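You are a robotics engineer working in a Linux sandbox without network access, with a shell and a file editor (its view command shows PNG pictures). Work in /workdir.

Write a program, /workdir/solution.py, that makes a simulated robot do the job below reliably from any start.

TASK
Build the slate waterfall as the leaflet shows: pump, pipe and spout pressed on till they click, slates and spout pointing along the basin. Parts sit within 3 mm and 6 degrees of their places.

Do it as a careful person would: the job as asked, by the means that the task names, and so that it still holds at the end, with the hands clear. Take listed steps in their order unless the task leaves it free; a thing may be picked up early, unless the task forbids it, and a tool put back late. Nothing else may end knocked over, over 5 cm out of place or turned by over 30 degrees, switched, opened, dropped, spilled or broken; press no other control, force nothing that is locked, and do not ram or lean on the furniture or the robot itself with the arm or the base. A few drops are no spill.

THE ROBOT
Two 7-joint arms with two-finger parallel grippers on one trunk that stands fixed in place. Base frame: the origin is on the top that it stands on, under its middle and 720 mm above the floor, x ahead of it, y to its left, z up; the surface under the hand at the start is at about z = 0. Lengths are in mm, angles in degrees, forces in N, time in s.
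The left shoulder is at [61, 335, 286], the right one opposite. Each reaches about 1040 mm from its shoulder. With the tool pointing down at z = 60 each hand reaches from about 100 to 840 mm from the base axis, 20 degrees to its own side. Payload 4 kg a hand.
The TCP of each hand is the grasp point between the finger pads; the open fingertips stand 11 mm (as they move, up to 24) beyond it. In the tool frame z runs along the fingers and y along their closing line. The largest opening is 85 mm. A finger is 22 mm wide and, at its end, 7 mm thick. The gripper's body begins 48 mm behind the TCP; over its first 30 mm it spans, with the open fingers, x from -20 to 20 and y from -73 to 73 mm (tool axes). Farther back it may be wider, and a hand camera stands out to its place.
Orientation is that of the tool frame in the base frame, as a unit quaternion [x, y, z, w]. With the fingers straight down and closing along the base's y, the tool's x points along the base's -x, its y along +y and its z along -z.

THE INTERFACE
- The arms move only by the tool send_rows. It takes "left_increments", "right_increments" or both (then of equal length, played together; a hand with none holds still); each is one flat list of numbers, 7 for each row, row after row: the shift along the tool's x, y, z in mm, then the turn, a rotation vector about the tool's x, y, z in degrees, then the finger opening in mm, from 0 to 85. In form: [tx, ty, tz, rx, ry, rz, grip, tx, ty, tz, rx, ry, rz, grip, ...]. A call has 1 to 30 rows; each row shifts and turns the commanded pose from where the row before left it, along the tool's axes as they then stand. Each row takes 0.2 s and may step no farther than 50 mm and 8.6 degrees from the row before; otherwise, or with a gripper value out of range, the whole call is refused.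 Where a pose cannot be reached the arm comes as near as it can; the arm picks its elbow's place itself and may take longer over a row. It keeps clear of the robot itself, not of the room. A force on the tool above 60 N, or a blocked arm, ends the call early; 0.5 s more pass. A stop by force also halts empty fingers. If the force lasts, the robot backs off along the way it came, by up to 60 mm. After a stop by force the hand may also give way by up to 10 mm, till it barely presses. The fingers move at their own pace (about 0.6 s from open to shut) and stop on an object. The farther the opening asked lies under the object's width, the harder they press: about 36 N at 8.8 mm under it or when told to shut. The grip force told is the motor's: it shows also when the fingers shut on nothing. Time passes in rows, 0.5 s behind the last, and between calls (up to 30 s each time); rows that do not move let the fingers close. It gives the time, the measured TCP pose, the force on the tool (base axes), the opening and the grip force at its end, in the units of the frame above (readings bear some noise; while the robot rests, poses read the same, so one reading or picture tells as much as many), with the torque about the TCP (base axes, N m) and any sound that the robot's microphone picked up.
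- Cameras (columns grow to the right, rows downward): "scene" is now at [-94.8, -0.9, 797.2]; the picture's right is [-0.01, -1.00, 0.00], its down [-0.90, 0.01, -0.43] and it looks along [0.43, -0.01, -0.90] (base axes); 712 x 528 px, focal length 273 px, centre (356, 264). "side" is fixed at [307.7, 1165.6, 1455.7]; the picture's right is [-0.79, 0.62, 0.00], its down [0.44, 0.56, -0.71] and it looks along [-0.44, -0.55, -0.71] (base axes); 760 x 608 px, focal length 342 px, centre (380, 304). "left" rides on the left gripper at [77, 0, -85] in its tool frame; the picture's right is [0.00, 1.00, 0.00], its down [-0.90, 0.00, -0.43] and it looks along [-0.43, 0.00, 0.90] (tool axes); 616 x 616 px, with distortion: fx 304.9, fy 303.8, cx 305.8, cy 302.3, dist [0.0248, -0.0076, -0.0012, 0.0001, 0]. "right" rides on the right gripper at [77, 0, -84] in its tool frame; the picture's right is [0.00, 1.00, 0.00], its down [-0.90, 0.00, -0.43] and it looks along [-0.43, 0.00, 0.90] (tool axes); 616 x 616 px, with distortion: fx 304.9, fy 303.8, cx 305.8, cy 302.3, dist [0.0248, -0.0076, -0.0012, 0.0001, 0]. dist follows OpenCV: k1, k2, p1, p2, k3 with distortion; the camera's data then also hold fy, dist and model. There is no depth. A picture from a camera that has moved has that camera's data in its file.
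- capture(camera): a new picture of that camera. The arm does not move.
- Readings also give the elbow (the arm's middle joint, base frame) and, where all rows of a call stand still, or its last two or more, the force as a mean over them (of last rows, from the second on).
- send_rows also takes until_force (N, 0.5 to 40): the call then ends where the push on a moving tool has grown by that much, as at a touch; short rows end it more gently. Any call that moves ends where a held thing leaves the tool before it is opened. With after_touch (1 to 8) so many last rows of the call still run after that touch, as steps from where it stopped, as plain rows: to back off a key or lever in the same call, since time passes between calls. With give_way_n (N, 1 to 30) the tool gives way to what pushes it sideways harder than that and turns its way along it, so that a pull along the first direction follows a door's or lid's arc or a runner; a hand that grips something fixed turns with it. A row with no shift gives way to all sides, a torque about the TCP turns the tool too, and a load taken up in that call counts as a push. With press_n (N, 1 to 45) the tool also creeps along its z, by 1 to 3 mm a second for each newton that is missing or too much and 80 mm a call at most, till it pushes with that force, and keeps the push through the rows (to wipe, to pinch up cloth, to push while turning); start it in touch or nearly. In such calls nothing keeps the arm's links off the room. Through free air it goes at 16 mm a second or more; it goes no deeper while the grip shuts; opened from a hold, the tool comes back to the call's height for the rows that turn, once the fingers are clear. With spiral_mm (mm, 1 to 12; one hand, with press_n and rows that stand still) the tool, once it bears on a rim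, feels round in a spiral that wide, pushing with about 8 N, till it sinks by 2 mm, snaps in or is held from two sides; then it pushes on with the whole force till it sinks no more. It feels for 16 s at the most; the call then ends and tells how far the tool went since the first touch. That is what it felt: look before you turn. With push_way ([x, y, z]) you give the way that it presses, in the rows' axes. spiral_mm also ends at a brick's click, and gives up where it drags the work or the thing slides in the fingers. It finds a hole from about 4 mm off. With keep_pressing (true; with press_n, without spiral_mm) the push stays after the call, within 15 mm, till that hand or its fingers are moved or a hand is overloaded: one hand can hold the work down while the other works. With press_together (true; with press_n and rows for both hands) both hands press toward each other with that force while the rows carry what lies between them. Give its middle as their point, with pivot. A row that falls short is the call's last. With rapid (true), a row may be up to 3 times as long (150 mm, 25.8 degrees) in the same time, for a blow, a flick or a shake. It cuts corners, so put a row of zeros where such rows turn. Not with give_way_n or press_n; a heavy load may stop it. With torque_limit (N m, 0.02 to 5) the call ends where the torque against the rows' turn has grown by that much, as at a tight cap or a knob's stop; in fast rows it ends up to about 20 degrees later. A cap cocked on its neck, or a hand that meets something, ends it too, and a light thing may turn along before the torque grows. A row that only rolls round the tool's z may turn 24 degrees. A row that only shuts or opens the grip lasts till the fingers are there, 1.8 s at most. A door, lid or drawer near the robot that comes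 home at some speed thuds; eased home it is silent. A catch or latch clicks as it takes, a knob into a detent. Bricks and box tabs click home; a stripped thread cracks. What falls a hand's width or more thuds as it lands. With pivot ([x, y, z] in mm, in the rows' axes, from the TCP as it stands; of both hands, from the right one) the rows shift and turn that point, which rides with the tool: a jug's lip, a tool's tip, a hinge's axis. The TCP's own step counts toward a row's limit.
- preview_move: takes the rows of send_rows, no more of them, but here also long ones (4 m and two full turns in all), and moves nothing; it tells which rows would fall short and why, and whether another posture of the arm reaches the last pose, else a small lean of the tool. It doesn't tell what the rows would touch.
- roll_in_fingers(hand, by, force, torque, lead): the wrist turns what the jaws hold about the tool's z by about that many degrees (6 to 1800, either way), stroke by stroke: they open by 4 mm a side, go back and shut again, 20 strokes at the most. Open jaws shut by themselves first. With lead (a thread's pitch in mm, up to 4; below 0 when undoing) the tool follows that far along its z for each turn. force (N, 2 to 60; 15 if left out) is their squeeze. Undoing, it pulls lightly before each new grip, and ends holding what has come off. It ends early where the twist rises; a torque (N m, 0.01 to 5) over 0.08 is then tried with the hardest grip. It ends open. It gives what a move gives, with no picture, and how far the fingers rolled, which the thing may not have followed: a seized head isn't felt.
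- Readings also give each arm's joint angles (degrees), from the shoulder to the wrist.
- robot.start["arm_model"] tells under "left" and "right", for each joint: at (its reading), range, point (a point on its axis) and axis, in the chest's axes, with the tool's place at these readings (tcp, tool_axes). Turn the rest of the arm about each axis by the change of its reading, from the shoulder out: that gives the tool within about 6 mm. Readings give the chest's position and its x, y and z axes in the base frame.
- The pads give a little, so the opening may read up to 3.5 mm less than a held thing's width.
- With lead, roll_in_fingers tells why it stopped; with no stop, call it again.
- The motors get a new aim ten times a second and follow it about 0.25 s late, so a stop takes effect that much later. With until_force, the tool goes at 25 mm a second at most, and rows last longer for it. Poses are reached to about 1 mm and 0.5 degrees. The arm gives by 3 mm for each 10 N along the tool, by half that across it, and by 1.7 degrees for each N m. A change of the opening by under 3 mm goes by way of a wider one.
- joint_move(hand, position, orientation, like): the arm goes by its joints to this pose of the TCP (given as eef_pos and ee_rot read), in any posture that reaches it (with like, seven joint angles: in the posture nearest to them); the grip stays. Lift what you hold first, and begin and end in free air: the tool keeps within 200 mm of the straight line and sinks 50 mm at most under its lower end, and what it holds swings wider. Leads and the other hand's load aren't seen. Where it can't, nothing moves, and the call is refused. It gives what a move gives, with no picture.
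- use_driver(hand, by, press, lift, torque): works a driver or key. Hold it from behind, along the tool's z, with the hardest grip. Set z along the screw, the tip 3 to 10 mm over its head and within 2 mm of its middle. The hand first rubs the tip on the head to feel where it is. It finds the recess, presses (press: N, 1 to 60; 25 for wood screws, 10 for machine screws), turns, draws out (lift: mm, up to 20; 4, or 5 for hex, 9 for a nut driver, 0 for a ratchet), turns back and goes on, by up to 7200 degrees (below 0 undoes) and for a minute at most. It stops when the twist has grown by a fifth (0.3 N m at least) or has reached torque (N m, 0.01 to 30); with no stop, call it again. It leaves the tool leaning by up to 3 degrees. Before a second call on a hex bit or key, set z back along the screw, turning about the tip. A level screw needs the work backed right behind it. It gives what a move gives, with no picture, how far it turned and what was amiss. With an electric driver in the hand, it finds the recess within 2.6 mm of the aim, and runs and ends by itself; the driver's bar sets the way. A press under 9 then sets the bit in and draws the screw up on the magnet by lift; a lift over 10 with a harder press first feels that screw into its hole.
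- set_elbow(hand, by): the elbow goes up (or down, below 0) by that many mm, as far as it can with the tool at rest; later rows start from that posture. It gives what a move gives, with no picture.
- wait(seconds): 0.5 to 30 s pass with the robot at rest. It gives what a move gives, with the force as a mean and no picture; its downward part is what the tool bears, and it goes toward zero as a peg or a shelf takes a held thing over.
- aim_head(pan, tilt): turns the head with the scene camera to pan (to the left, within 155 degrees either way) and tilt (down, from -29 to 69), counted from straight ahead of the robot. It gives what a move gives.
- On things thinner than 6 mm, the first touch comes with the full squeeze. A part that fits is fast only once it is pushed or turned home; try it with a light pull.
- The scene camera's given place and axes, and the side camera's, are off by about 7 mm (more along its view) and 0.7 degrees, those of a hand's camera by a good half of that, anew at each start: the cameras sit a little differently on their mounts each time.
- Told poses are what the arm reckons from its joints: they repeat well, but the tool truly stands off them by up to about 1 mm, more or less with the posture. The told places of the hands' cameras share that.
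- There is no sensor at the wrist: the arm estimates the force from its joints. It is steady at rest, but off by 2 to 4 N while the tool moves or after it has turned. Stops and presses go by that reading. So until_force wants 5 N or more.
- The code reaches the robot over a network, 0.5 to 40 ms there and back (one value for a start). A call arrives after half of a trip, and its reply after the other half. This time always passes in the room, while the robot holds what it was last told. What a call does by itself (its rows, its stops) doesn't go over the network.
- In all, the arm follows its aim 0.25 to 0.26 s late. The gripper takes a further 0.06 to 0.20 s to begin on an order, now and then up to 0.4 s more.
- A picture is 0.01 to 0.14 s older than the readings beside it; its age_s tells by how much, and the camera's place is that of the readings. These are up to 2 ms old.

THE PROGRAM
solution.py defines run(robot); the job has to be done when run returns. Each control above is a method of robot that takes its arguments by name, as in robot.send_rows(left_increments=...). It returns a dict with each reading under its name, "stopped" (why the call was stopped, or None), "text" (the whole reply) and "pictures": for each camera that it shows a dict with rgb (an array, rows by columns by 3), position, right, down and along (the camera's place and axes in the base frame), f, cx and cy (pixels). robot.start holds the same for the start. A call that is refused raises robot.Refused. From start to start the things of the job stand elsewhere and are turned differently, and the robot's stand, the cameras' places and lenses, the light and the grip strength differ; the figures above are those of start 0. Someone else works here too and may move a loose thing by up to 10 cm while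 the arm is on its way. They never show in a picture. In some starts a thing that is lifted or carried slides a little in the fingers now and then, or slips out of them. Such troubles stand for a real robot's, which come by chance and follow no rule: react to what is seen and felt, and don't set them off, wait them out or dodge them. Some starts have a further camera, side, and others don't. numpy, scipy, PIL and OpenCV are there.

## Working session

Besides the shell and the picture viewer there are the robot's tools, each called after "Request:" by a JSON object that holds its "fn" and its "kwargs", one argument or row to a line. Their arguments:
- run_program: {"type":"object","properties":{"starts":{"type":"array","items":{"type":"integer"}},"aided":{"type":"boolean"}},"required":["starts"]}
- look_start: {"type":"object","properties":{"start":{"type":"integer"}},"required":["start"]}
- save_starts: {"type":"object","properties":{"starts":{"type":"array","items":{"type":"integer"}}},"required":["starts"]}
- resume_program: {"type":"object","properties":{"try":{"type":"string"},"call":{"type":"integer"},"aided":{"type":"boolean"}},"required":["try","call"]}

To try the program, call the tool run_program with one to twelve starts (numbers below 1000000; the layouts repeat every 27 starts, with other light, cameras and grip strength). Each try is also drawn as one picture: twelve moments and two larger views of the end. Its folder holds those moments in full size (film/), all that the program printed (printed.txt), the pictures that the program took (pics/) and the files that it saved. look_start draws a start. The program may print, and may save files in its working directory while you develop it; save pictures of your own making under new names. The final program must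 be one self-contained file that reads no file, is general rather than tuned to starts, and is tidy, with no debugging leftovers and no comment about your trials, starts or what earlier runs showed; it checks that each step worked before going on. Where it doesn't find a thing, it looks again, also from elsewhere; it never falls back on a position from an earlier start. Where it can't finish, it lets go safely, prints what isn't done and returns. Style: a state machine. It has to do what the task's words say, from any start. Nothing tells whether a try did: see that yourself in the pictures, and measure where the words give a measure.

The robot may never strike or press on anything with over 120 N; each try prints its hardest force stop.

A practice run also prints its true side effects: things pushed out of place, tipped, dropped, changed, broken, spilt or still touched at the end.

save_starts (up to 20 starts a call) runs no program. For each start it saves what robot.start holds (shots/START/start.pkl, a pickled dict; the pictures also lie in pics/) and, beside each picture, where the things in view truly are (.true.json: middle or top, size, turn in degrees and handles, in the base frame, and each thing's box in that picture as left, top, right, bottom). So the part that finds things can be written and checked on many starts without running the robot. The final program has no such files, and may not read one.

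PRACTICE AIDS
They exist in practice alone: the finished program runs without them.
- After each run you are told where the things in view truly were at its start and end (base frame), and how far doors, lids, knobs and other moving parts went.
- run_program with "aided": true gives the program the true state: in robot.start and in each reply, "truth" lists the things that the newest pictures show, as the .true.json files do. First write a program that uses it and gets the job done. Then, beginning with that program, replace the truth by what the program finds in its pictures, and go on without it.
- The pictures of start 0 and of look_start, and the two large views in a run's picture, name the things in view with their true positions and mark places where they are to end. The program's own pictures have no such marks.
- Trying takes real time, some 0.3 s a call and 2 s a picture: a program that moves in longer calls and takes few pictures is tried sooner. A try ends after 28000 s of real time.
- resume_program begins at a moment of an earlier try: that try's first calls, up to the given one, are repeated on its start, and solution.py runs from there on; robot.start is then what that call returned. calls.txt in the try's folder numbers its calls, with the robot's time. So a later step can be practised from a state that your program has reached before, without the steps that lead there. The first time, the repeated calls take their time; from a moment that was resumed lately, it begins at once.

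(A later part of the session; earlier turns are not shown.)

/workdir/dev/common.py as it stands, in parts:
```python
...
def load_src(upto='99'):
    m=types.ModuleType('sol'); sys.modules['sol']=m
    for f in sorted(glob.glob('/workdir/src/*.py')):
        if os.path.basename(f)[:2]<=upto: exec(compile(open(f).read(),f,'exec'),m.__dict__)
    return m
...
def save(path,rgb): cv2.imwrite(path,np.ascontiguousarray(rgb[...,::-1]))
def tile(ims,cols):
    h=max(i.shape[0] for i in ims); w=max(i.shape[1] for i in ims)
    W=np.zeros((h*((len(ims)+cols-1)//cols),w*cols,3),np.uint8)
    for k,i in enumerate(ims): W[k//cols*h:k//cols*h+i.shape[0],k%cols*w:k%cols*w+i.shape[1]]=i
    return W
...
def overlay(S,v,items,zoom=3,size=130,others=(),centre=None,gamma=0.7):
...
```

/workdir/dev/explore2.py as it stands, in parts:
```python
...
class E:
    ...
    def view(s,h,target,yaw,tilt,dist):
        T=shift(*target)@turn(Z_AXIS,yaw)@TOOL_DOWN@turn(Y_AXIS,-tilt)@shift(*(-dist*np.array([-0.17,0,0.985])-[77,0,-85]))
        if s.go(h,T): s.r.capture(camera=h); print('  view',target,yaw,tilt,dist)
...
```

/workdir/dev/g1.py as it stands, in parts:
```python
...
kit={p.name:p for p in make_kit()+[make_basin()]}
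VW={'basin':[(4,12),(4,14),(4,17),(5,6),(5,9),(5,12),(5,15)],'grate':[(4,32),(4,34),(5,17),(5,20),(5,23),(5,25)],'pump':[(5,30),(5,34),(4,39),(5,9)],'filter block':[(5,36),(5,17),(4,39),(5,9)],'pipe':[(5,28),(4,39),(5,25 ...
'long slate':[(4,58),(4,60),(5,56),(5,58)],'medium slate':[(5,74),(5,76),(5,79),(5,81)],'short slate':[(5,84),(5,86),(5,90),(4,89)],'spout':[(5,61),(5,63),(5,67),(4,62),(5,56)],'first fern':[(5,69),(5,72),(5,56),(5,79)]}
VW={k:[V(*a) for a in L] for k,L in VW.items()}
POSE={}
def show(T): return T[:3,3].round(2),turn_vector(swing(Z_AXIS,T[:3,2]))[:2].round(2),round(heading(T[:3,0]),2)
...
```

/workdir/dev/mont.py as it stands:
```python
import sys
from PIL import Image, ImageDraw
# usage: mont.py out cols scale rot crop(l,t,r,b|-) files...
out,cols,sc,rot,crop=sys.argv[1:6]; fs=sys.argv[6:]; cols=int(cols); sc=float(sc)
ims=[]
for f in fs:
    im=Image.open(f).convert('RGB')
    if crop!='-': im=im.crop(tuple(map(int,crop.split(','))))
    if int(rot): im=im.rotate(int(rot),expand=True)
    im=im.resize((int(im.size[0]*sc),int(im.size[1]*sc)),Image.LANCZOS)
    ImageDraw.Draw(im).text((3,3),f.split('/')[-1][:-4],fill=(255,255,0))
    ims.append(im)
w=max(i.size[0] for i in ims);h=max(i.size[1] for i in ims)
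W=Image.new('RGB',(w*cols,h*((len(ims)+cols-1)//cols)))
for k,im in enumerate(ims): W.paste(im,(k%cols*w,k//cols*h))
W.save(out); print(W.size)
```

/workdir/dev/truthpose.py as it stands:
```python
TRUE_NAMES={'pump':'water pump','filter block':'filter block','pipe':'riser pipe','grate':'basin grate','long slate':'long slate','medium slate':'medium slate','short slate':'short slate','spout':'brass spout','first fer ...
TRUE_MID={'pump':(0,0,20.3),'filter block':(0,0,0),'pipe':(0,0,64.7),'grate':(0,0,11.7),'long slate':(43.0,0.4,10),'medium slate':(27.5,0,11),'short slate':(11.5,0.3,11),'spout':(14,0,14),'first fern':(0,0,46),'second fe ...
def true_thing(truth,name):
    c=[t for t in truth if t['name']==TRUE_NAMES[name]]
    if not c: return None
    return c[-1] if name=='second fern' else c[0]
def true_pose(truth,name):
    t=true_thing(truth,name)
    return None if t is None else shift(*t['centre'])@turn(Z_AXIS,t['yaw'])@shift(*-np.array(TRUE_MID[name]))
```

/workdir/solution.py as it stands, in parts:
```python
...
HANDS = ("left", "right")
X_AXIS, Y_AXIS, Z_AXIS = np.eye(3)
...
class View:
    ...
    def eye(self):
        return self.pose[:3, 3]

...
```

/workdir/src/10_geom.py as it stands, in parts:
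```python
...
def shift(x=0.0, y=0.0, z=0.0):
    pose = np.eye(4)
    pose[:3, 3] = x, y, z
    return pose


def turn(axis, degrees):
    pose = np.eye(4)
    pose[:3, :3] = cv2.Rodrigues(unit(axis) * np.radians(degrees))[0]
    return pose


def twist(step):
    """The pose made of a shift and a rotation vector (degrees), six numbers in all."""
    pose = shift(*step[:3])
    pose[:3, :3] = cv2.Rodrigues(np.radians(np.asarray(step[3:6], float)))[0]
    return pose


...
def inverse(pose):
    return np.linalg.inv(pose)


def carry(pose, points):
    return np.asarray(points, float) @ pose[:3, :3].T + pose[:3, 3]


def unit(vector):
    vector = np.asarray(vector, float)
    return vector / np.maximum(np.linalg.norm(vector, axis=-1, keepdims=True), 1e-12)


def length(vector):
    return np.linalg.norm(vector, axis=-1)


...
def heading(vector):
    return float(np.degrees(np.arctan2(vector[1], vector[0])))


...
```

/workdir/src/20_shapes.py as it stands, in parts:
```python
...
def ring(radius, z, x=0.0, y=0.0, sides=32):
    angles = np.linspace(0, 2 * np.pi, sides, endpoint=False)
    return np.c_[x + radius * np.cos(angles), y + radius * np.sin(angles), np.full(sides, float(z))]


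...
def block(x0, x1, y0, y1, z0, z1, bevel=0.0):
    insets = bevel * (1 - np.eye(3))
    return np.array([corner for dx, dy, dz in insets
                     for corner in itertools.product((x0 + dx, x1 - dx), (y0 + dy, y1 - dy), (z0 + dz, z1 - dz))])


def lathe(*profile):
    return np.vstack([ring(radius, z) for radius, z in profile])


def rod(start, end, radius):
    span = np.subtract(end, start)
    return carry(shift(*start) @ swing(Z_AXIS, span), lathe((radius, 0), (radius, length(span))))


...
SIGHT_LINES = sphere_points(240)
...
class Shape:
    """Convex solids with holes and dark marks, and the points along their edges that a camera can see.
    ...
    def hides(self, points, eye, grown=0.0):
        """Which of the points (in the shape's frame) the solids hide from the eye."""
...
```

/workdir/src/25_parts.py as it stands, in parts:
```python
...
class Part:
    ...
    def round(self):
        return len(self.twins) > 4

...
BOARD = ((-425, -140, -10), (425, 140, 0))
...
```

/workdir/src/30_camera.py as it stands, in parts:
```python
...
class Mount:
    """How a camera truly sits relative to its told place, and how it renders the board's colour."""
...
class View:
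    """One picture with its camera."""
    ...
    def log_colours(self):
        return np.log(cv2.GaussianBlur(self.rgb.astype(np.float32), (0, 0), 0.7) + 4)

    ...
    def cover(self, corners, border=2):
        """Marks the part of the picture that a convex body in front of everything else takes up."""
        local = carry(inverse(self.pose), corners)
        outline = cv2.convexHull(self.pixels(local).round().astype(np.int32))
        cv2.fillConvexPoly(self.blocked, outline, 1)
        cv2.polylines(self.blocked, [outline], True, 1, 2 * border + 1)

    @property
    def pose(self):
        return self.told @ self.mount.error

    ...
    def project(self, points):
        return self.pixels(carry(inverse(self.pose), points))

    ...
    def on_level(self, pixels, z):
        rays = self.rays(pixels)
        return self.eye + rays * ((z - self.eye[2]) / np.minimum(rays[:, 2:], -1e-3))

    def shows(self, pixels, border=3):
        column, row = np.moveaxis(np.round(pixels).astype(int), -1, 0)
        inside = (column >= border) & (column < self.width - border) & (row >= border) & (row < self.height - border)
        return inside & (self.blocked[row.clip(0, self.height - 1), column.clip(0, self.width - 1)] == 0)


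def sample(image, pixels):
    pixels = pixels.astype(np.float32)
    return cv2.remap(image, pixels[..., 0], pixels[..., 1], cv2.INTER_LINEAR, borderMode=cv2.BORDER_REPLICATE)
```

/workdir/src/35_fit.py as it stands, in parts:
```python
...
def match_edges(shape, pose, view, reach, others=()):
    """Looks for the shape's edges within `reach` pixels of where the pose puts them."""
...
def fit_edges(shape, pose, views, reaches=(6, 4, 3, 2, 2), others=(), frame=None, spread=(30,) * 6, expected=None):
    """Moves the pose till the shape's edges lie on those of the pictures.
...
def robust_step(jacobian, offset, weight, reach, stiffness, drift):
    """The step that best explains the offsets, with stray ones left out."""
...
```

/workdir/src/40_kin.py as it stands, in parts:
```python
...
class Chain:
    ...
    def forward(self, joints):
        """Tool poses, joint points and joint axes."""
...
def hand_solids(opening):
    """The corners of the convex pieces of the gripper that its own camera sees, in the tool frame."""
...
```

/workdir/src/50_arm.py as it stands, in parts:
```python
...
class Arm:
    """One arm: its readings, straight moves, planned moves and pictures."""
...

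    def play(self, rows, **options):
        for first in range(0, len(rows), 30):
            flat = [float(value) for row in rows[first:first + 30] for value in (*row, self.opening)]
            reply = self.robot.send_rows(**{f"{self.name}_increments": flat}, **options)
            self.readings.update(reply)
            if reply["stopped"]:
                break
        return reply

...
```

View /tmp/a.png

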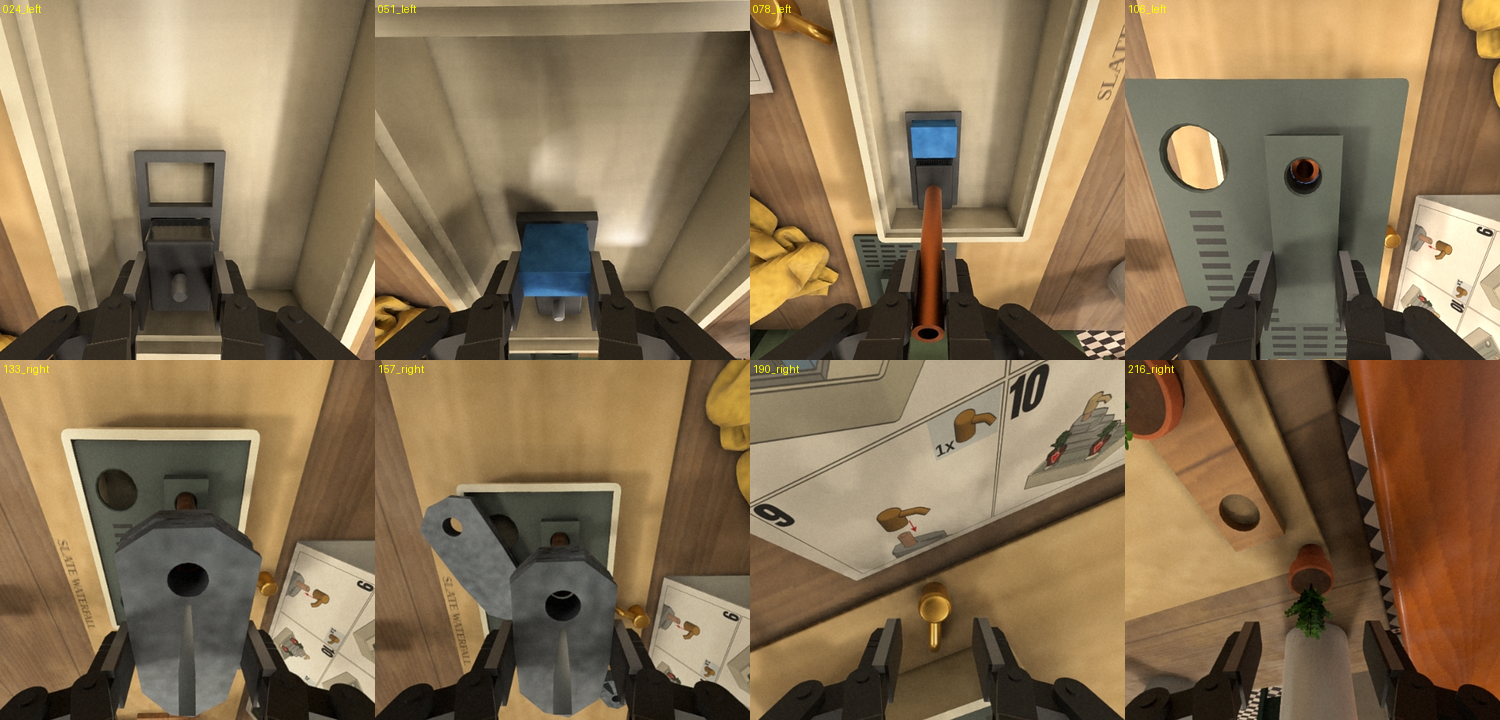

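View /workdir/start0/pics/000_scene.png

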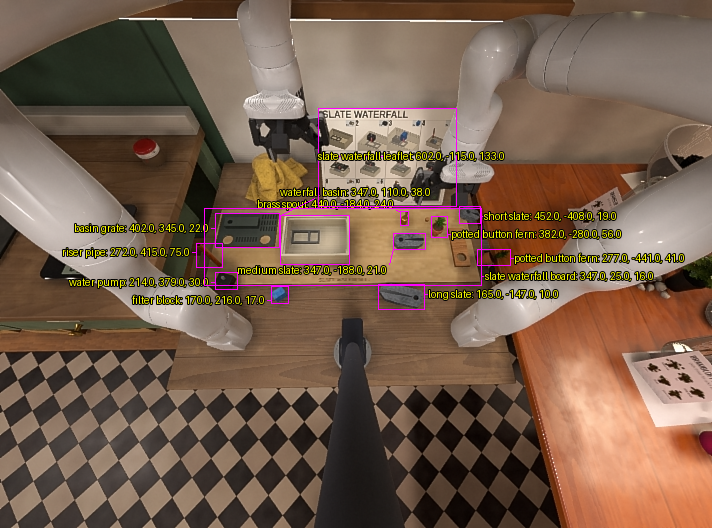

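```bash
cd /workdir && grep -n "heard" runs/006_start19/printed.txt | python3 -c "
import sys,re
for l in sys.stdin: print(l[:40], re.findall(r'heard: [^\x27\"]*',l))"; tail -22 runs/006_start19/printed.txt | cut -c1-200; cat runs/006_start19/pics/024_left.json; python3 -c "
import pickle; d=pickle.load(open('shots/12/start.pkl','rb')); print(d.keys()); print(d['text'][:1500]); print({k:list(v.keys()) for k,v in d['pictures'].items()})"; cat shots/7/pics/000_scene.true.json | head -c 1500
```

```text
9:  lower 38.2 [365.3 165.6  53.1] F [-0 ['heard: snap']
46:  press 112.1 [364.8 166.2 153.1] F [ ['heard: snap']
122:  lower 273.9 [365.6 162.5 193.7] F  ['heard: snap']
125:  press 281.2 [365.7 159.9 193.3] F  ['heard: pop']
   left [-1.8  3.1 18.6]
   truth ([309.0, 171.0, 130.0], 79.0, 4, [83.0, 178.0]) [347.0, 109.0, 38.0]
  press 324.7 [300.8 170.  110.3] F [ 1.6 -2.5  8.6] w 37.5 34.3 None ['the right tool went since the first touch: [0.6, -0.7, 0.0]']
   left [-0.7  2.  18.3]
   truth ([310.0, 170.0, 130.0], 79.0, 4, [83.0, 178.0]) [347.0, 109.0, 38.0]
  open 326.3 [300.8 169.7 110.4] F [0.5 0.9 0.9] w 48.3 0.1 None []
  back 328.0 [269.6 171.6 184.5] F [-0.1 -1.   0.6] w 48.3 0.1 None []
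   truth ([310.0, 169.0, 130.0], 79.0, 3, [83.0, 178.0]) [347.0, 109.0, 38.0]
second fern cost 0.4544594136698987 grip [ 0.  0. -1.] 57 cpu 0.8802694100000004
   truth ([367.0, -350.0, 56.0], -90.0, 0, [10.0, 102.0]) [347.0, 109.0, 38.0]
  down 338.0 [ 367.2 -349.7   58.2] F [-2.5  0.7 -0.7] w 57.5 0.0 None []
  grip 339.6 [ 367.3 -349.3   58.2] F [-2.8  1.2  0.5] w 38.9 36.3 None []
   truth ([367.0, -350.0, 56.0], -90.0, 0, [10.0, 102.0]) [347.0, 109.0, 38.0]
  lift 341.1 [ 367.4 -349.7  103.6] F [-2.2  0.7 -1. ] w 38.9 36.7 None []
  hover 346.8 [307.1  48.1 120.1] F [-2.5 -0.5  0.5] w 38.9 37.4 None []
   truth ([307.0, 48.0, 118.0], -60.0, 0, [72.0, 164.0]) [347.0, 109.0, 38.0]
  lower 349.1 [307.3  47.5  86. ] F [0.  0.8 2.5] w 38.9 36.9 None []
   left [ 0.3 -0.5 -7. ]
   truth ([308.0, 47.0, 84.0], -60.0, 1, [37.0, 130.0]) [347.0, 109.0, 38.0]
  open 350.1 [307.3  47.8  84.8] F [ 0.3  1.8 -0.4] w 48.3 0.0 None []
  back 351.8 [307.3  47.6 165. ] F [-0.5  1.9 -2.3] w 48.3 0.1 None []
   truth ([307.0, 48.0, 83.0], -60.0, 0, [37.0, 129.0]) [347.0, 109.0, 38.0]
{"position": [364.7, 87.6, 147.7], "right": [-1.0, -0.0039, -0.0071], "down": [-0.0065, 0.9048, 0.426], "along": [0.0047, 0.426, -0.9047], "f": 304.9, "cx": 305.8, "cy": 302.3, "fy": 303.8, "dist": [0.0248, -0.0076, -0.0012, 0.0001, 0], "model": "radial", "age_s": 0.051}dict_keys(['stopped', 'text', 'time', 'left_eef_pos', 'left_ee_rot', 'left_force', 'left_wrist_torque', 'left_width', 'left_finger_force', 'left_joint angles', 'left_elbow', 'right_eef_pos', 'right_ee_rot', 'right_force', 'right_wrist_torque', 'right_width', 'right_finger_force', 'right_joint angles', 'right_elbow', 'chest position', 'chest axes', 'head pan, tilt', 'pictures', 'arm_model'])
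time: 0.0
left_eef_pos: [372.9, -49.5, 253.4]
left_ee_rot: [0.0, 1.0, 0.0, 0.0]
left_force: [0.0, 0.0, 0.0]
left_wrist_torque: [0.0, 0.0, 0.0]
left_width: 85.1
left_finger_force: 0.1
left_joint angles: [46.3, 27.5, -6.4, 80.5, 3.1, 72.0, 127.1]
left_elbow: [198.0, 194.0, 659.1]
right_eef_pos: [317.8, -332.6, 258.5]
right_ee_rot: [0.0, 1.0, 0.0, 0.001]
right_force: [0.0, 0.0, 0.0]
right_wrist_torque: [0.0, 0.0, 0.0]
right_width: 85.1
right_finger_force: 0.2
right_joint angles: [-104.4, -31.1, -67.7, 118.0, -29.5, 76.8, -132.7]
right_elbow: [106.1, -111.9, 642.9]
chest position: [0.3, -0.1, 285.7]
chest axes: [[1.0, 0.0, 0.0], [0.0, 1.0, 0.0], [0.0, 0.0, 1.0]]
head pan, tilt: [-36.8, 58.8]
{'scene': ['position', 'right', 'down', 'along', 'f', 'cx', 'cy', 'age_s', 'rgb'], 'right': ['position', 'right', 'down', 'along', 'f', 'cx', 'cy', 'fy', 'dist', 'model', 'age_s', 'rgb'], 'left': ['position', 'right', 'down', 'along', 'f', 'cx', 'cy', 'fy', 'dist', 'model', 'age_s', 'rgb'], 'side': ['position', 'right', 'down', 'along', 'f', 'cx', 'cy', 'age_s', 'rgb']}
{"time_s": 0.0, "things": [{"name": "filter block", "centre": [175.0, 93.0, 12.0], "size": [24.0, 36.0, 34.0], "yaw": -144.0, "tilt": 90, "foot_top_z": [0.0, 24.0], "box": [309, 298, 328, 318]}, {"name": "basin grate", "centre": [402.0, 345.0, 22.0], "size": [192.0, 132.0, 23.0], "yaw": -90.0, "tilt": 0, "foot_top_z": [10.0, 33.0], "box": [200, 217, 272, 255]}, {"name": "long slate", "centre": [198.0, -298.0, 19.0], "size": [135.0, 56.0, 20.0], "yaw": 169.0, "tilt": 8, "foot_top_z": [-1.0, 38.0], "box": [453, 274, 478, 324]}, {"name": "medium slate", "centre": [347.0, -188.0, 21.0], "size": [101.0, 50.0, 22.0], "yaw": -90.0, "tilt": 0, "foot_top_z": [10.0, 32.0], "box": [400, 241, 436, 259]}, {"name": "short slate", "centre":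 [431.0, -172.0, 21.0], "size": [69.0, 44.0, 22.0], "yaw": -90.0, "tilt": 0, "foot_top_z": [10.0, 32.0], "box": [399, 218, 422, 234]}, {"name": "potted button fern", "centre": [424.0, -97.0, 56.0], "size": [39.0, 39.0, 92.0], "yaw": 20.0, "tilt": 0, "foot_top_z": [10.0, 102.0], "box": [380, 209, 394, 233]}, {"name": "potted button fern", "centre": [322.0, -440.0, 42.0], "size": [39.0, 39.0, 92.0], "yaw": 75.0, "tilt": 43, "foot_top_z": [-7.0, 91.0], "box": [493, 244, 528, 264]}, {"name": "water pump", "centre": [183.0, 358.0, 25.0], "size": [46.0, 34.0, 40.0], "yaw": 64.0, "tilt": 26, "foot_top_z": [0.0, 51.0], "box": [206, 294, 231, 313]}, {"name": "riser pipe", "centre": [272.0, 415.0, 75.0], "size": [14.0, 14.0, 129.0], "yaw": -90.0, "tilt": 0, "foot_t
```

```bash
cd /workdir && cat > src/37_find.py <<'EOF'
# ---------------------------------------------------------------- finding things

def find_board(view):
    """The board's pose, but for a half turn, from a picture of the whole bench; and how plainly it shows."""
    step, half = 5.0, 170
    origin = view.on_level(view.centre, 0)[0]
    xs, ys = np.meshgrid(*[np.arange(-half, half + 1) * step] * 2)
    pixels = view.project(origin + np.stack([xs, ys, 0 * xs], axis=-1))
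    light = cv2.GaussianBlur(sample(view.log_colours() @ np.float32([0, 2.5, -1.5]), pixels), (0, 0), 1.3)
    light[~view.shows(pixels)] = np.nan
    best = 0.0, None
    for angle in np.arange(-90, 90, 1.5):
        turned = cv2.warpAffine(light, cv2.getRotationMatrix2D((half, half), angle, 1), light.shape, borderValue=np.nan)
        along_y, along_x = (np.nan_to_num(np.tanh(slope / 0.08)) for slope in np.gradient(turned))
        for level in range(-170, 171, 10):
            scale = view.eye[2] / (view.eye[2] - level)
            a, b = (round(size * scale / step) for size in BOARD[1][:2])
            sides, ends = cv2.blur(along_y, (2 * a + 1, 1))[:, a:-a], cv2.blur(along_x, (1, 2 * b + 1))[b:-b]
            scores = (sides[:-2 * b] - sides[2 * b:]) / 3 + (ends[:, :-2 * a] - ends[:, 2 * a:]) / 6
            _, score, _, (column, row) = cv2.minMaxLoc(scores)
            if score > best[0]:
                middle = origin + carry(turn(Z_AXIS, angle), step * np.array([column + a - half, row + b - half, 0]))
                best = score, shift(*(view.eye + (middle - view.eye) / scale)) @ turn(Z_AXIS, angle)
    return best[1], best[0]


EOF
cat > dev/b1.py <<'EOF'
from common import *
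S=load_src('50'); from sol import *
for n in range(27):
    st=pickle.load(open(f'/workdir/shots/{n}/start.pkl','rb')); tr=json.load(open(f'/workdir/shots/{n}/pics/000_scene.true.json'))['things']
    v=View(st['pictures']['scene'],Mount()); t=time.time()
    p,s=find_board(v); b=[t_ for t_ in tr if 'board' in t_['name']]
    print(n,p[:3,3].round(),round(heading(p[:3,0]),1),round(s,2),b and b[0]['centre'],round(time.time()-t,1))
EOF
cd dev && python3 b1.py
```

```text
0 [358.  43.  20.] -90.0 0.83 [347.0, 25.0, 16.0] 3.6
1 [342.  27.  30.] -90.0 0.77 [347.0, 25.0, 16.0] 3.7
2 [342.  24.  20.] -90.0 0.84 [347.0, 25.0, 16.0] 3.6
3 [330.  27.  20.] -90.0 0.79 [347.0, 25.0, 16.0] 3.6
4 [346.  43.  30.] 88.5 0.82 [347.0, 25.0, 16.0] 3.6
5 [349.  28.  20.] -90.0 0.79 [347.0, 25.0, 16.0] 3.5
6 [343.  37.  10.] -90.0 0.85 [347.0, 25.0, 16.0] 3.5
7 [351.  32.  10.] 88.5 0.85 [347.0, 25.0, 16.0] 3.6
8 [344.  33.  30.] 88.5 0.81 [347.0, 25.0, 16.0] 2.7
9 [364.   8. -10.] -90.0 0.74 [347.0, 25.0, 16.0] 2.9
10 [284.  35.  20.] -90.0 0.64 [297.0, 25.0, 16.0] 2.5
11 [344.  45.  20.] -90.0 0.79 [347.0, 25.0, 16.0] 2.6
12 [ 648.  313. -110.] 0.0 0.89 [625.0, -347.0, -24.0] 2.4
13 [344.  40.  40.] -90.0 0.8 [347.0, 25.0, 16.0] 2.4
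14 [347.  18.  10.] -90.0 0.82 [347.0, 25.0, 16.0] 2.4
15 [345.  35.  10.] -90.0 0.76 [347.0, 25.0, 16.0] 2.5
16 [374.  23. -10.] -90.0 0.69 [] 2.5
17 [356.  40.   0.] -90.0 0.82 [] 3.0
18 [351.  34.   0.] -90.0 0.87 [347.0, 25.0, 16.0] 3.7
19 [345.  19.  10.] -90.0 0.77 [347.0, 25.0, 16.0] 3.5
20 [336.  26.   0.] -90.0 0.72 [347.0, 25.0, 16.0] 3.3
21 [339.  32.  20.] -90.0 0.79 [347.0, 25.0, 16.0] 3.4
22 [ 663.  317. -100.] 0.0 0.82 [625.0, -347.0, -24.0] 3.3
23 [341.  25.  10.] -90.0 0.87 [347.0, 25.0, 16.0] 3.6
24 [351.  28.  30.] 88.5 0.76 [347.0, 25.0, 16.0] 3.9
25 [353.  35.  10.] 88.5 0.78 [347.0, 25.0, 16.0] 3.8
26 [346.  15.  10.] -90.0 0.84 [347.0, 25.0, 16.0] 3.8
```

```bash
cd /workdir && python3 dev/mont.py /tmp/a.png 2 1 0 - shots/12/pics/000_scene.png shots/22/pics/000_scene.png shots/16/pics/000_scene.png shots/10/pics/000_scene.png; python3 -c "
import pickle
for n in range(27):
    d=pickle.load(open(f'shots/{n}/start.pkl','rb')); print(n,d['head pan, tilt'],[round(x) for x in d['left_eef_pos']],[round(x) for x in d['right_eef_pos']],[round(x) for x in d['left_joint angles']],[round(x) for x in d['right_joint angles']])"
```

```text
(1424, 1056)
0 [-0.8, 64.2] [358, 117, 367] [314, -207, 273] [13, 9, -27, 87, 4, 85, 140] [26, -1, 0, 114, 0, 67, 154]
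1 [-1.3, 62.0] [334, 174, 369] [340, -161, 369] [26, 0, -4, 95, 0, 85, 150] [15, 2, -16, 93, 1, 85, 148]
2 [0.5, 62.5] [345, 151, 369] [326, -188, 346] [11, 4, -22, 91, 2, 85, 146] [27, -1, -1, 100, 0, 81, 152]
3 [7.4, 60.5] [304, 222, 272] [364, -93, 369] [37, -3, 13, 117, 1, 67, 155] [23, 11, -19, 84, 3, 86, 139]
4 [0.5, 67.1] [348, 140, 346] [367, -84, 336] [8, 6, -28, 94, 3, 81, 144] [26, 12, -16, 88, 3, 80, 138]
5 [-10.3, 68.8] [350, 136, 369] [346, -146, 369] [9, 6, -27, 89, 3, 85, 143] [16, 4, -18, 91, 1, 85, 146]
6 [-0.3, 60.5] [329, 183, 260] [372, -52, 239] [3, 4, -27, 112, 2, 64, 149] [74, 22, 45, 98, 163, -67, -24]
7 [-0.8, 62.9] [360, 112, 345] [321, -196, 340] [17, 9, -22, 90, 4, 81, 140] [26, -2, 0, 103, 0, 80, 153]
8 [7.5, 65.0] [354, 126, 369] [334, -174, 369] [17, 7, -20, 88, 2, 85, 143] [29, 0, -1, 95, 0, 85, 150]
9 [2.0, 60.5] [366, 84, 325] [304, -220, 277] [47, 11, 10, 90, -2, 78, 144] [46, -4, 21, 116, 2, 68, 154]
10 [6.0, 64.7] [320, 197, 369] [374, -336, 182] [29, -3, 2, 98, 0, 85, 153] [-57, 31, -77, 119, 36, 59, 141]
11 [-5.1, 61.8] [349, 142, 369] [352, -133, 370] [8, 6, -28, 90, 3, 85, 144] [10, 7, -28, 89, 3, 85, 143]
12 [-36.8, 58.8] [373, -50, 253] [318, -333, 258] [46, 28, -6, 80, 3, 72, 127] [-104, -31, -68, 118, -30, 77, -133]
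13 [-0.3, 62.1] [319, 198, 349] [368, -77, 357] [32, -3, 5, 101, 0, 82, 153] [28, 12, -14, 84, 3, 84, 138]
14 [2.2, 63.5] [366, 88, 369] [316, -204, 272] [22, 12, -21, 83, 4, 86, 138] [26, 0, 0, 114, 0, 67, 154]
15 [0.6, 61.9] [323, 192, 317] [366, -85, 369] [28, -1, 1, 106, 0, 75, 152] [26, 12, -16, 82, 3, 86, 138]
16 [0.8, 61.0] [320, 330, 266] [506, -496, 239] [102, -36, 65, 120, 33, 79, 132] [3, 28, 37, 87, -17, 71, -144]
17 [-3.2, 68.8] [326, 188, 294] [454, -594, 239] [19, 1, -9, 108, 0, 71, 152] [-16, 27, 27, 87, -13, 70, -135]
18 [3.0, 68.8] [324, 191, 320] [351, -136, 370] [27, -1, 0, 105, 0, 76, 152] [9, 6, -28, 89, 3, 85, 143]
19 [2.2, 61.4] [343, 155, 369] [366, -87, 370] [10, 4, -22, 92, 1, 85, 147] [24, 12, -18, 83, 3, 86, 138]
20 [0.7, 61.4] [357, 290, 336] [367, -84, 369] [116, -36, 66, 104, 32, 92, 127] [24, 12, -19, 82, 4, 86, 137]
21 [5.9, 68.8] [352, 132, 369] [331, -178, 369] [11, 7, -27, 89, 3, 85, 143] [28, 0, 0, 95, 0, 85, 151]
22 [-22.1, 50.8] [540, -65, 305] [289, -358, 309] [40, 47, 4, 34, -3, 98, 142] [-96, -27, -54, 114, -22, 83, -133]
23 [5.2, 64.6] [327, 186, 310] [499, -336, 181] [22, 0, -6, 106, 0, 74, 152] [-36, 37, -56, 98, 34, 64, 150]
24 [4.4, 63.4] [320, 198, 344] [372, -55, 239] [28, -2, 1, 102, 0, 80, 153] [66, 20, 34, 98, 168, -65, -29]
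25 [9.6, 62.3] [348, 144, 367] [360, -109, 370] [9, 5, -26, 91, 2, 85, 145] [20, 9, -19, 86, 3, 86, 140]
26 [0.6, 62.1] [312, 211, 268] [351, -134, 369] [29, -1, 4, 115, 0, 66, 155] [9, 7, -28, 89, 3, 85, 143]
```

View /tmp/a.png

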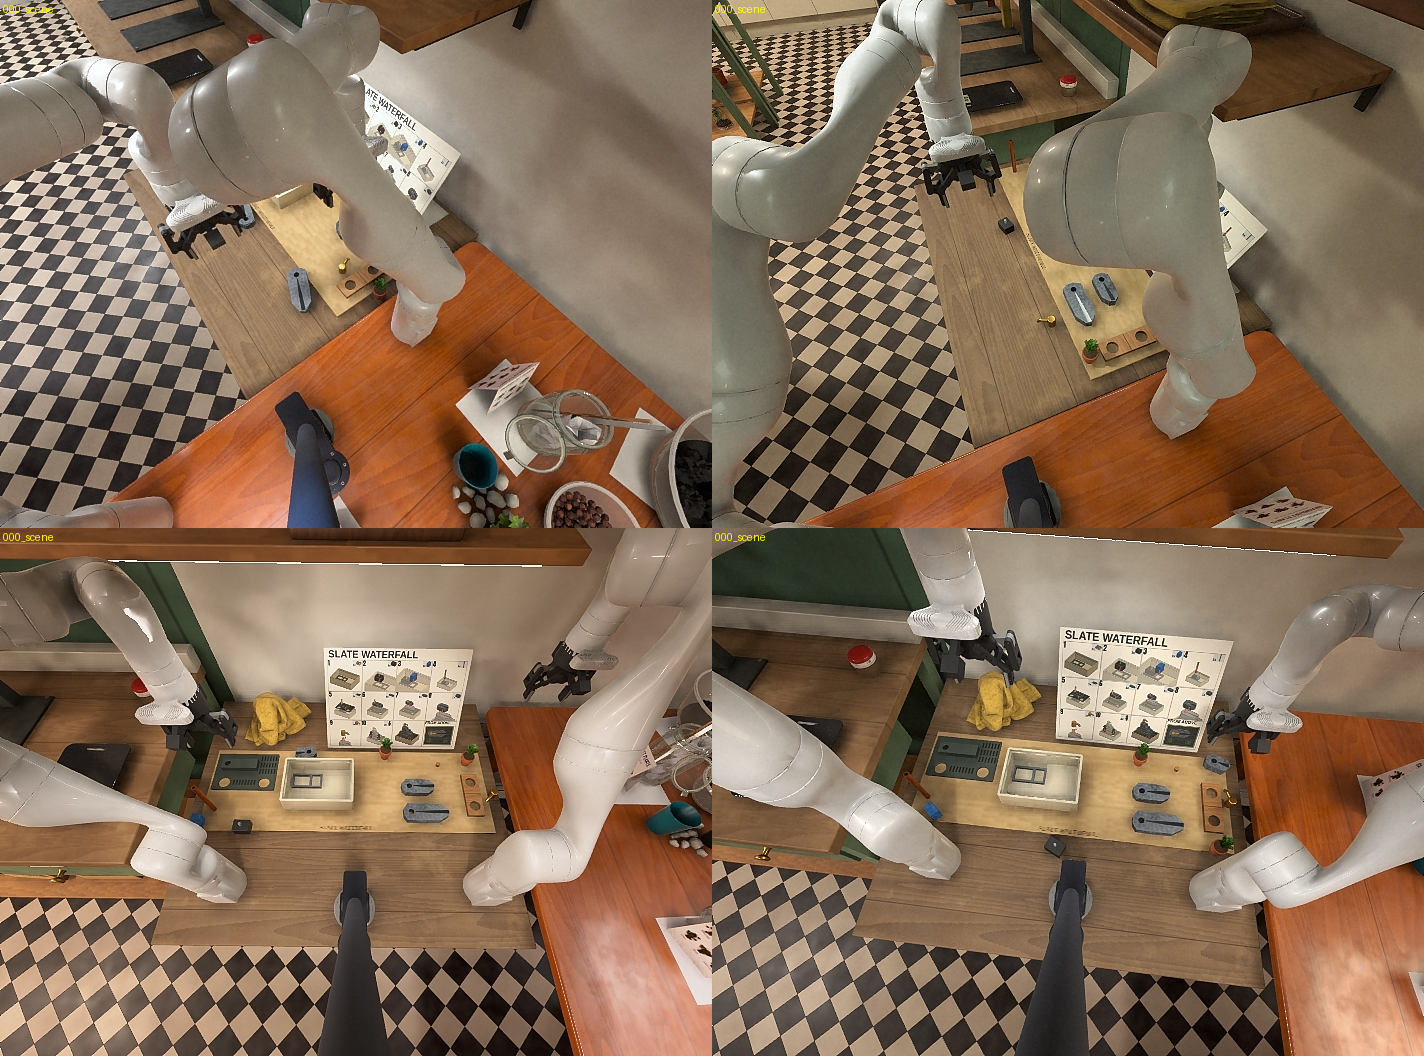

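```bash
cd /workdir && python3 - <<'EOF'
import re
p='src/37_find.py'; s=open(p).read()
s=s.replace("""        along_y, along_x = (np.nan_to_num(np.tanh(slope / 0.08)) for slope in np.gradient(turned))
""","""        slopes = np.nan_to_num(np.gradient(turned))
        squares = slopes * slopes
        along_y, along_x = np.tanh(slopes / 0.08) * (squares / (squares.sum(axis=0) + 1e-6)) ** 2
""")
open(p,'w').write(s)
p='src/30_camera.py'; s=open(p).read()
s=s.replace("""        local = carry(inverse(self.pose), corners)
        outline = cv2.convexHull(self.pixels(local).round().astype(np.int32))
        cv2.fillConvexPoly(self.blocked, outline, 1)
        cv2.polylines(self.blocked, [outline], True, 1, 2 * border + 1)
""","""        local = carry(inverse(self.pose), corners)
        if local[:, 2].min() > 0:
            outline = cv2.convexHull(self.pixels(local).round().astype(np.int32))
            cv2.fillConvexPoly(self.blocked, outline, 1)
            cv2.polylines(self.blocked, [outline], True, 1, 2 * border + 1)
""")
open(p,'w').write(s)
p='src/50_arm.py'; s=open(p).read()
s=s.replace("""    def play(self""","""    def solids(self):
        \"\"\"The corners of convex pieces that hide from another camera what the arm hides.\"\"\"
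        tools, points, _ = self.chain.forward(self.joints)
        joints = [self.chain.shoulder * [1, 1, 0], *points[0, [1, 3, 5]], carry(tools[0], (0, 0, -110))]
        links = [np.vstack([a + 52 * SIGHT_LINES, b + 52 * SIGHT_LINES]) for a, b in zip(joints, joints[1:])]
        return links + [carry(tools[0], piece) for piece in (*hand_solids(self.width), block(30, 100, -50, 50, -180, -85))]

    def play(self""")
open(p,'w').write(s)
EOF
cat > dev/b1.py <<'EOF'
from common import *
S=load_src('50'); from sol import *
for n in [12,22,10,16,9,20,13]:
    st=pickle.load(open(f'/workdir/shots/{n}/start.pkl','rb')); tr=json.load(open(f'/workdir/shots/{n}/pics/000_scene.true.json'))['things']
    v=View(st['pictures']['scene'],Mount()); t=time.time()
    for h in HANDS:
        a=Arm(h,None,st)
        for c in a.solids(): v.cover(c)
    p,s=find_board(v); b=[t_ for t_ in tr if 'board' in t_['name']]
    print(n,p[:3,3].round(),round(heading(p[:3,0]),1),round(s,2),b and b[0]['centre'],round(time.time()-t,1))
print(a.chain.low,a.chain.high)
C=shift(77,0,-84.5); C[:3,:3]=np.array([[0,1,0],[-0.9026,0,-0.4305],[-0.4305,0,0.9026]]).T
print([carry(inverse(C),c)[:,2].min() for c in hand_solids(85)])
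EOF
cd dev && python3 b1.py
```

```text
12 [   6. -228.   10.] -90.0 0.41 [625.0, -347.0, -24.0] 3.4
22 [ 677. -375. -170.] 0.0 0.4 [625.0, -347.0, -24.0] 3.4
10 [305.  81. -10.] 88.5 0.6 [297.0, 25.0, 16.0] 3.3
16 [374.  23. -10.] -90.0 0.62 [] 3.1
9 [336.  31.  40.] -90.0 0.57 [347.0, 25.0, 16.0] 2.6
20 [336.  26.   0.] -90.0 0.67 [347.0, 25.0, 16.0] 2.6
13 [344.  40.  40.] -90.0 0.73 [347.0, 25.0, 16.0] 2.6
[-172. -123. -172.    5. -172. -114. -172.] [172. 123. 172. 142. 172. 114. 172.]
[np.float64(80.29784764651183), np.float64(75.27123314922443), np.float64(24.086790283697283), np.float64(80.29784764651183), np.float64(75.27123314922443), np.float64(24.086790283697283), np.float64(19.823462802897737)]
```

```bash
cd /workdir && cat > dev/g2.py <<'EOF'
# refine model dimensions on multi-view data
from g1 import *
from scipy.optimize import least_squares
def refine(make,p0,pose,views,names,rounds=4,prior=3.0,others=()):
    p=np.array(p0,float)
    for it in range(rounds):
        sh=make(p); pose=fit_edges(sh,pose,views,(3,2,2),others).pose
        # numeric: residual of picture edge points to nearest model edge
        obs=[]
        for v in views:
            m=match_edges(sh,pose,v,3,others)
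            if m is None: continue
            px=v.pixels(m.local)
            mo=np.stack([v.pixels(m.local+0.1*a)-px for a in np.eye(3)],-1)/0.1
            across=unit(np.einsum('nji,nj->ni',np.linalg.pinv(mo),m.slope))
            obs.append((v,px+across*m.offset[:,None],across,np.sqrt(m.weight*m.quality),carry(inverse(pose)@v.pose,m.local)))
        from scipy.spatial import cKDTree
        J=[];R=[];W=[]
        shs=[make(p+0.05*e) for e in np.eye(len(p))]; trees=[cKDTree(s.points) for s in shs]
        for v,tg,ac,w,pts in obs:
            base=v.project(carry(pose,pts)); cols=[]
            for s,t in zip(shs,trees):
                i=t.query(pts)[1]; d=s.points[i]-pts; d-=s.tangents[i]*np.sum(d*s.tangents[i],1)[:,None]; d[length(d)>0.12]=0
                cols.append(np.sum((v.project(carry(pose,pts+d))-base)*ac,1)/0.05)
            for e in np.eye(6): cols.append(np.sum((v.project(carry(pose@twist(e*0.05),pts))-base)*ac,1)/0.05)
            J.append(np.array(cols).T); R.append(np.sum((tg-base)*ac,1)); W.append(w*w)
        J=np.vstack(J);R=np.concatenate(R);W=np.concatenate(W)
        st=robust_step(J,R,W,3,np.diag(np.r_[np.full(len(p),prior**-2),np.full(6,1e-3)]),np.r_[p-p0,np.zeros(6)])
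        p=p+st[:len(p)]; pose=pose@twist(st[len(p):])
    sh=make(p); f=fit_edges(sh,pose,views,(2,),others)
    print(dict(zip(names.split(),p.round(2).tolist())) if names else p.round(1).tolist(),show(f.pose),round(f.score,2))
    return sh,f.pose,p
EOF
cat > dev/g3.py <<'EOF'
from g2 import *
ims=[]
for k,z,s in (('spout',5,72),('first fern',2.6,138),('pump',3.3,109)):
    for v in VW[k][:4]:
        ims.append(overlay(S,v,[(kit[k].shape,POSE[k])],z,s))
save('/tmp/a.png',tile(ims,4))
EOF
cd dev && python3 g3.py
```

```text
(no output)
```

View /tmp/a.png

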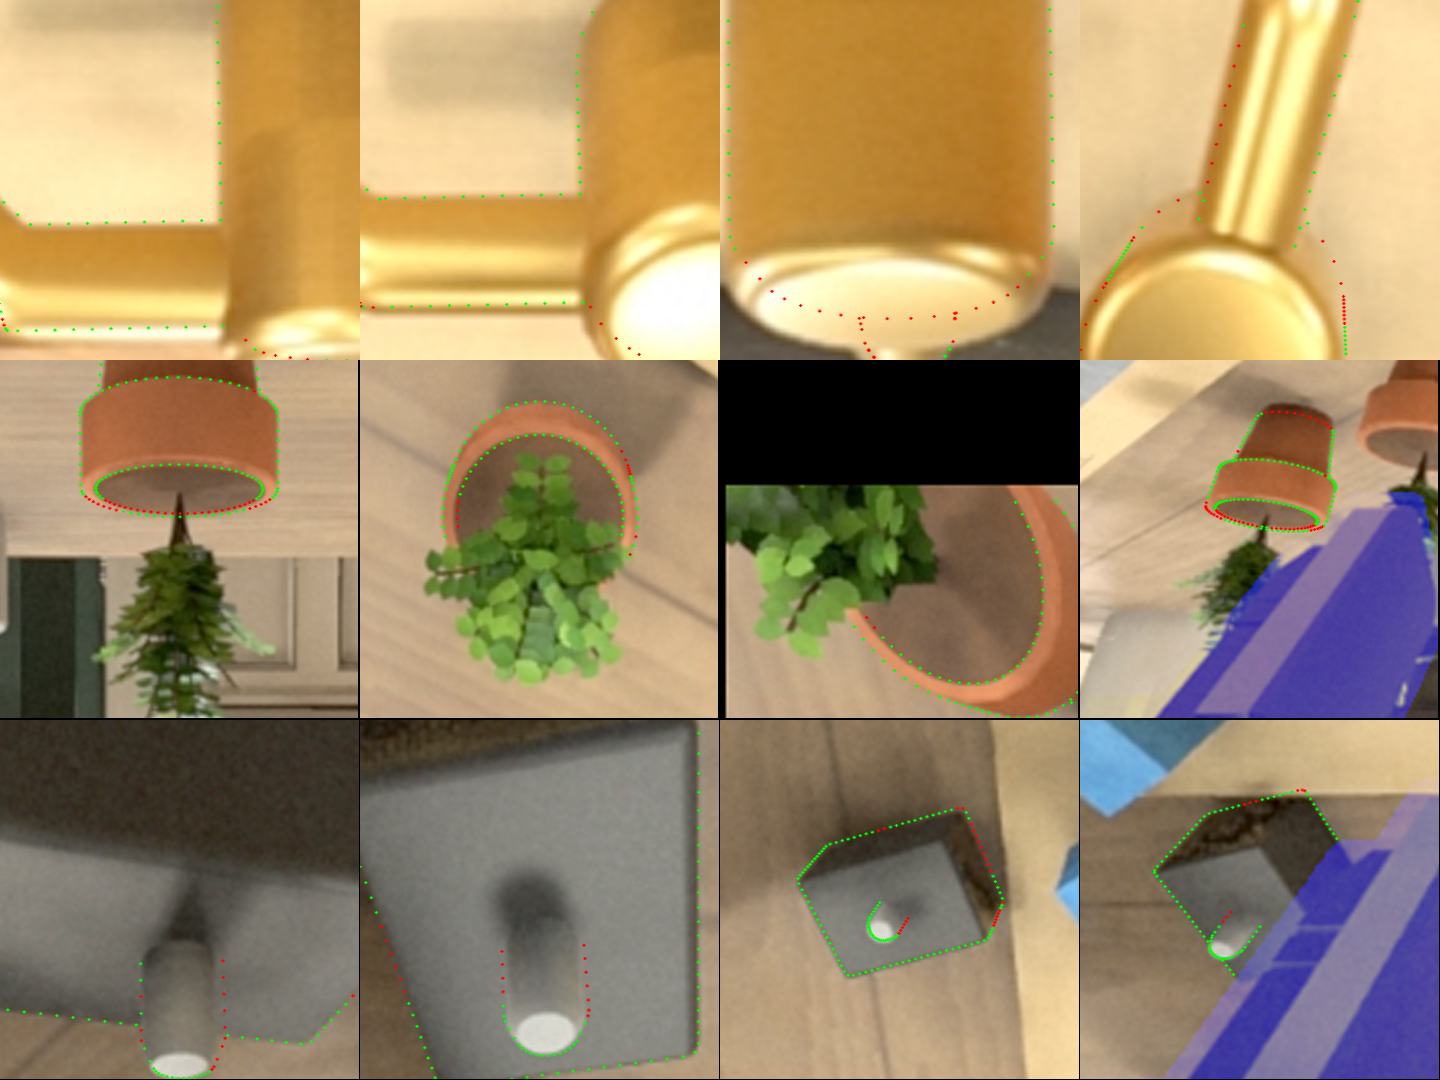

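```bash
cd /workdir && cat > dev/g3.py <<'EOF'
from g2 import *
ims=[]
def spout(p): return Shape([(lathe((p[0], 0), (p[0], p[1]-2), (p[0]-2, p[1])), "brass"), (rod((0, 0, p[2]), (p[3], 0, p[2]), p[4]), "brass"),
                   (rod((p[3]-1, 0, p[5]), (p[6], 0, p[7]), p[4]), "brass")], spacing=1.5)
def pot(p): return Shape([(lathe((p[0], 0), (p[1], p[2])), "pot"), (lathe((p[3], p[2]), (p[4], p[5])), "pot"),
                   (np.vstack([ring(radius, z, sides=8) for radius, z in ((13, 50), (17, 72), (6, 91))]), "leaf")], marks=[ring(p[6], p[5])])
def pump(p): return Shape([(block(-p[0], p[0], -p[1], p[1], 0, p[2], bevel=1), "pump"), (lathe((p[3], p[2]), (p[3], p[4]-2.5), (p[5], p[4])), "slate")])
def filt(p): return Shape([(block(-p[0], p[0], -p[1], p[1], -p[2], p[2]), "filter")], creases_above=-99)
def pipe(p): return Shape([(lathe((p[0], 0), (p[0], p[1])), "pipe")], marks=[ring(p[2], p[1])])
for k,mk,p0,nm,dz,z,s in (('spout',spout,[11,27.5,20.5,28,4,21,36.5,12],'r top zn xn rn z2 xt zt',0,1.8,166),('first fern',pot,[13,16.5,24.5,19.4,19.4,38.5,16.5],'r0 r1 z1 r2 r3 top ri',-2.5,1.8,166),
      ('pump',pump,[23,17,28,4,40.5,3],'a b h rn top rt',-0.5,1.2,250),('filter block',filt,[12,18,17],'a b h',0,1.5,200),('pipe',pipe,[7,129,4.5],'r h ri',0,1,300)):
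    print(k,end=' '); sh,pose,p=refine(mk,p0,POSE[k]@shift(z=dz),VW[k],nm)
    for v in VW[k][:4]: ims.append(overlay(S,v,[(sh,pose)],z,s))
save('/tmp/a.png',tile(ims,5))
EOF
cd dev && python3 g3.py; python3 - <<'EOF'
import json
for t in json.load(open('/workdir/shots/1/pics/000_scene.true.json'))['things']: print(t['name'],t['centre'],t['size'],t['yaw'],t['tilt'],t['foot_top_z'])
EOF
```

```text
spout {'r': 10.94, 'top': 28.16, 'zn': 20.37, 'xn': 27.43, 'rn': 4.21, 'z2': 21.97, 'xt': 36.15, 'zt': 12.93} (array([ 356.56, -265.25,    8.14]), array([ 1.19, -0.42]), 164.8) 0.8
first fern {'r0': 12.24, 'r1': 16.1, 'z1': 25.53, 'r2': 19.26, 'r3': 19.2, 'top': 39.83, 'ri': 16.91} (array([ 170.15, -128.45,   -1.43]), array([-0.41, -0.5 ]), 175.76) 0.83
pump {'a': 22.54, 'b': 16.67, 'h': 27.73, 'rn': 3.98, 'top': 40.05, 'rt': 3.38} (array([ 1.7658e+02,  3.1270e+02, -1.4000e-01]), array([-0.05,  0.21]), -164.1) 0.77
filter block {'a': 11.88, 'b': 17.85, 'h': 16.92} (array([247.37, 325.54,  26.14]), array([-0.04,  0.34]), -55.75) 0.92
pipe {'r': 6.94, 'h': 127.86, 'ri': 4.33} (array([271.64, 413.82,   9.91]), array([0.04, 0.  ]), -115.49) 0.87
filter block [248.0, 327.0, 27.0] [24.0, 36.0, 34.0] -56.0 0 [10.0, 44.0]
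basin grate [402.0, 345.0, 22.0] [192.0, 132.0, 23.0] -90.0 0 [10.0, 33.0]
long slate [263.0, -205.0, 20.0] [135.0, 56.0, 20.0] -90.0 0 [10.0, 30.0]
medium slate [188.0, -369.0, 18.0] [101.0, 50.0, 22.0] 165.0 9 [-1.0, 37.0]
short slate [437.0, -388.0, 21.0] [69.0, 44.0, 22.0] 83.0 0 [10.0, 32.0]
potted button fern [170.0, -127.0, 46.0] [39.0, 39.0, 92.0] 176.0 0 [0.0, 92.0]
potted button fern [165.0, -225.0, 46.0] [39.0, 39.0, 92.0] 51.0 0 [0.0, 92.0]
water pump [177.0, 314.0, 20.0] [46.0, 34.0, 40.0] -164.0 0 [0.0, 41.0]
riser pipe [272.0, 415.0, 75.0] [14.0, 14.0, 129.0] -90.0 0 [10.0, 139.0]
brass spout [343.0, -260.0, 24.0] [50.0, 22.0, 28.0] 164.0 0 [10.0, 38.0]
waterfall basin [347.0, 110.0, 38.0] [206.0, 146.0, 56.0] -90.0 0 [10.0, 66.0]
wooden shirt tray [565.0, -25.0, 609.0] [250.0, 290.0, 18.0] -90.0 0 [600.0, 618.0]
folded yellow t-shirt [566.0, -25.0, 616.0] [189.0, 229.0, 21.0] -91.0 0 [604.0, 628.0]
folded yellow t-shirt [568.0, -28.0, 637.0] [189.0, 229.0, 21.0] -89.0 0 [627.0, 648.0]
slate waterfall leaflet [602.0, -115.0, 133.0] [420.0, 193.0, 265.0] -90.0 0 [0.0, 265.0]
slate waterfall board [347.0, 25.0, 16.0] [850.0, 280.0, 32.0] -90.0 0 [0.0, 32.0]
```

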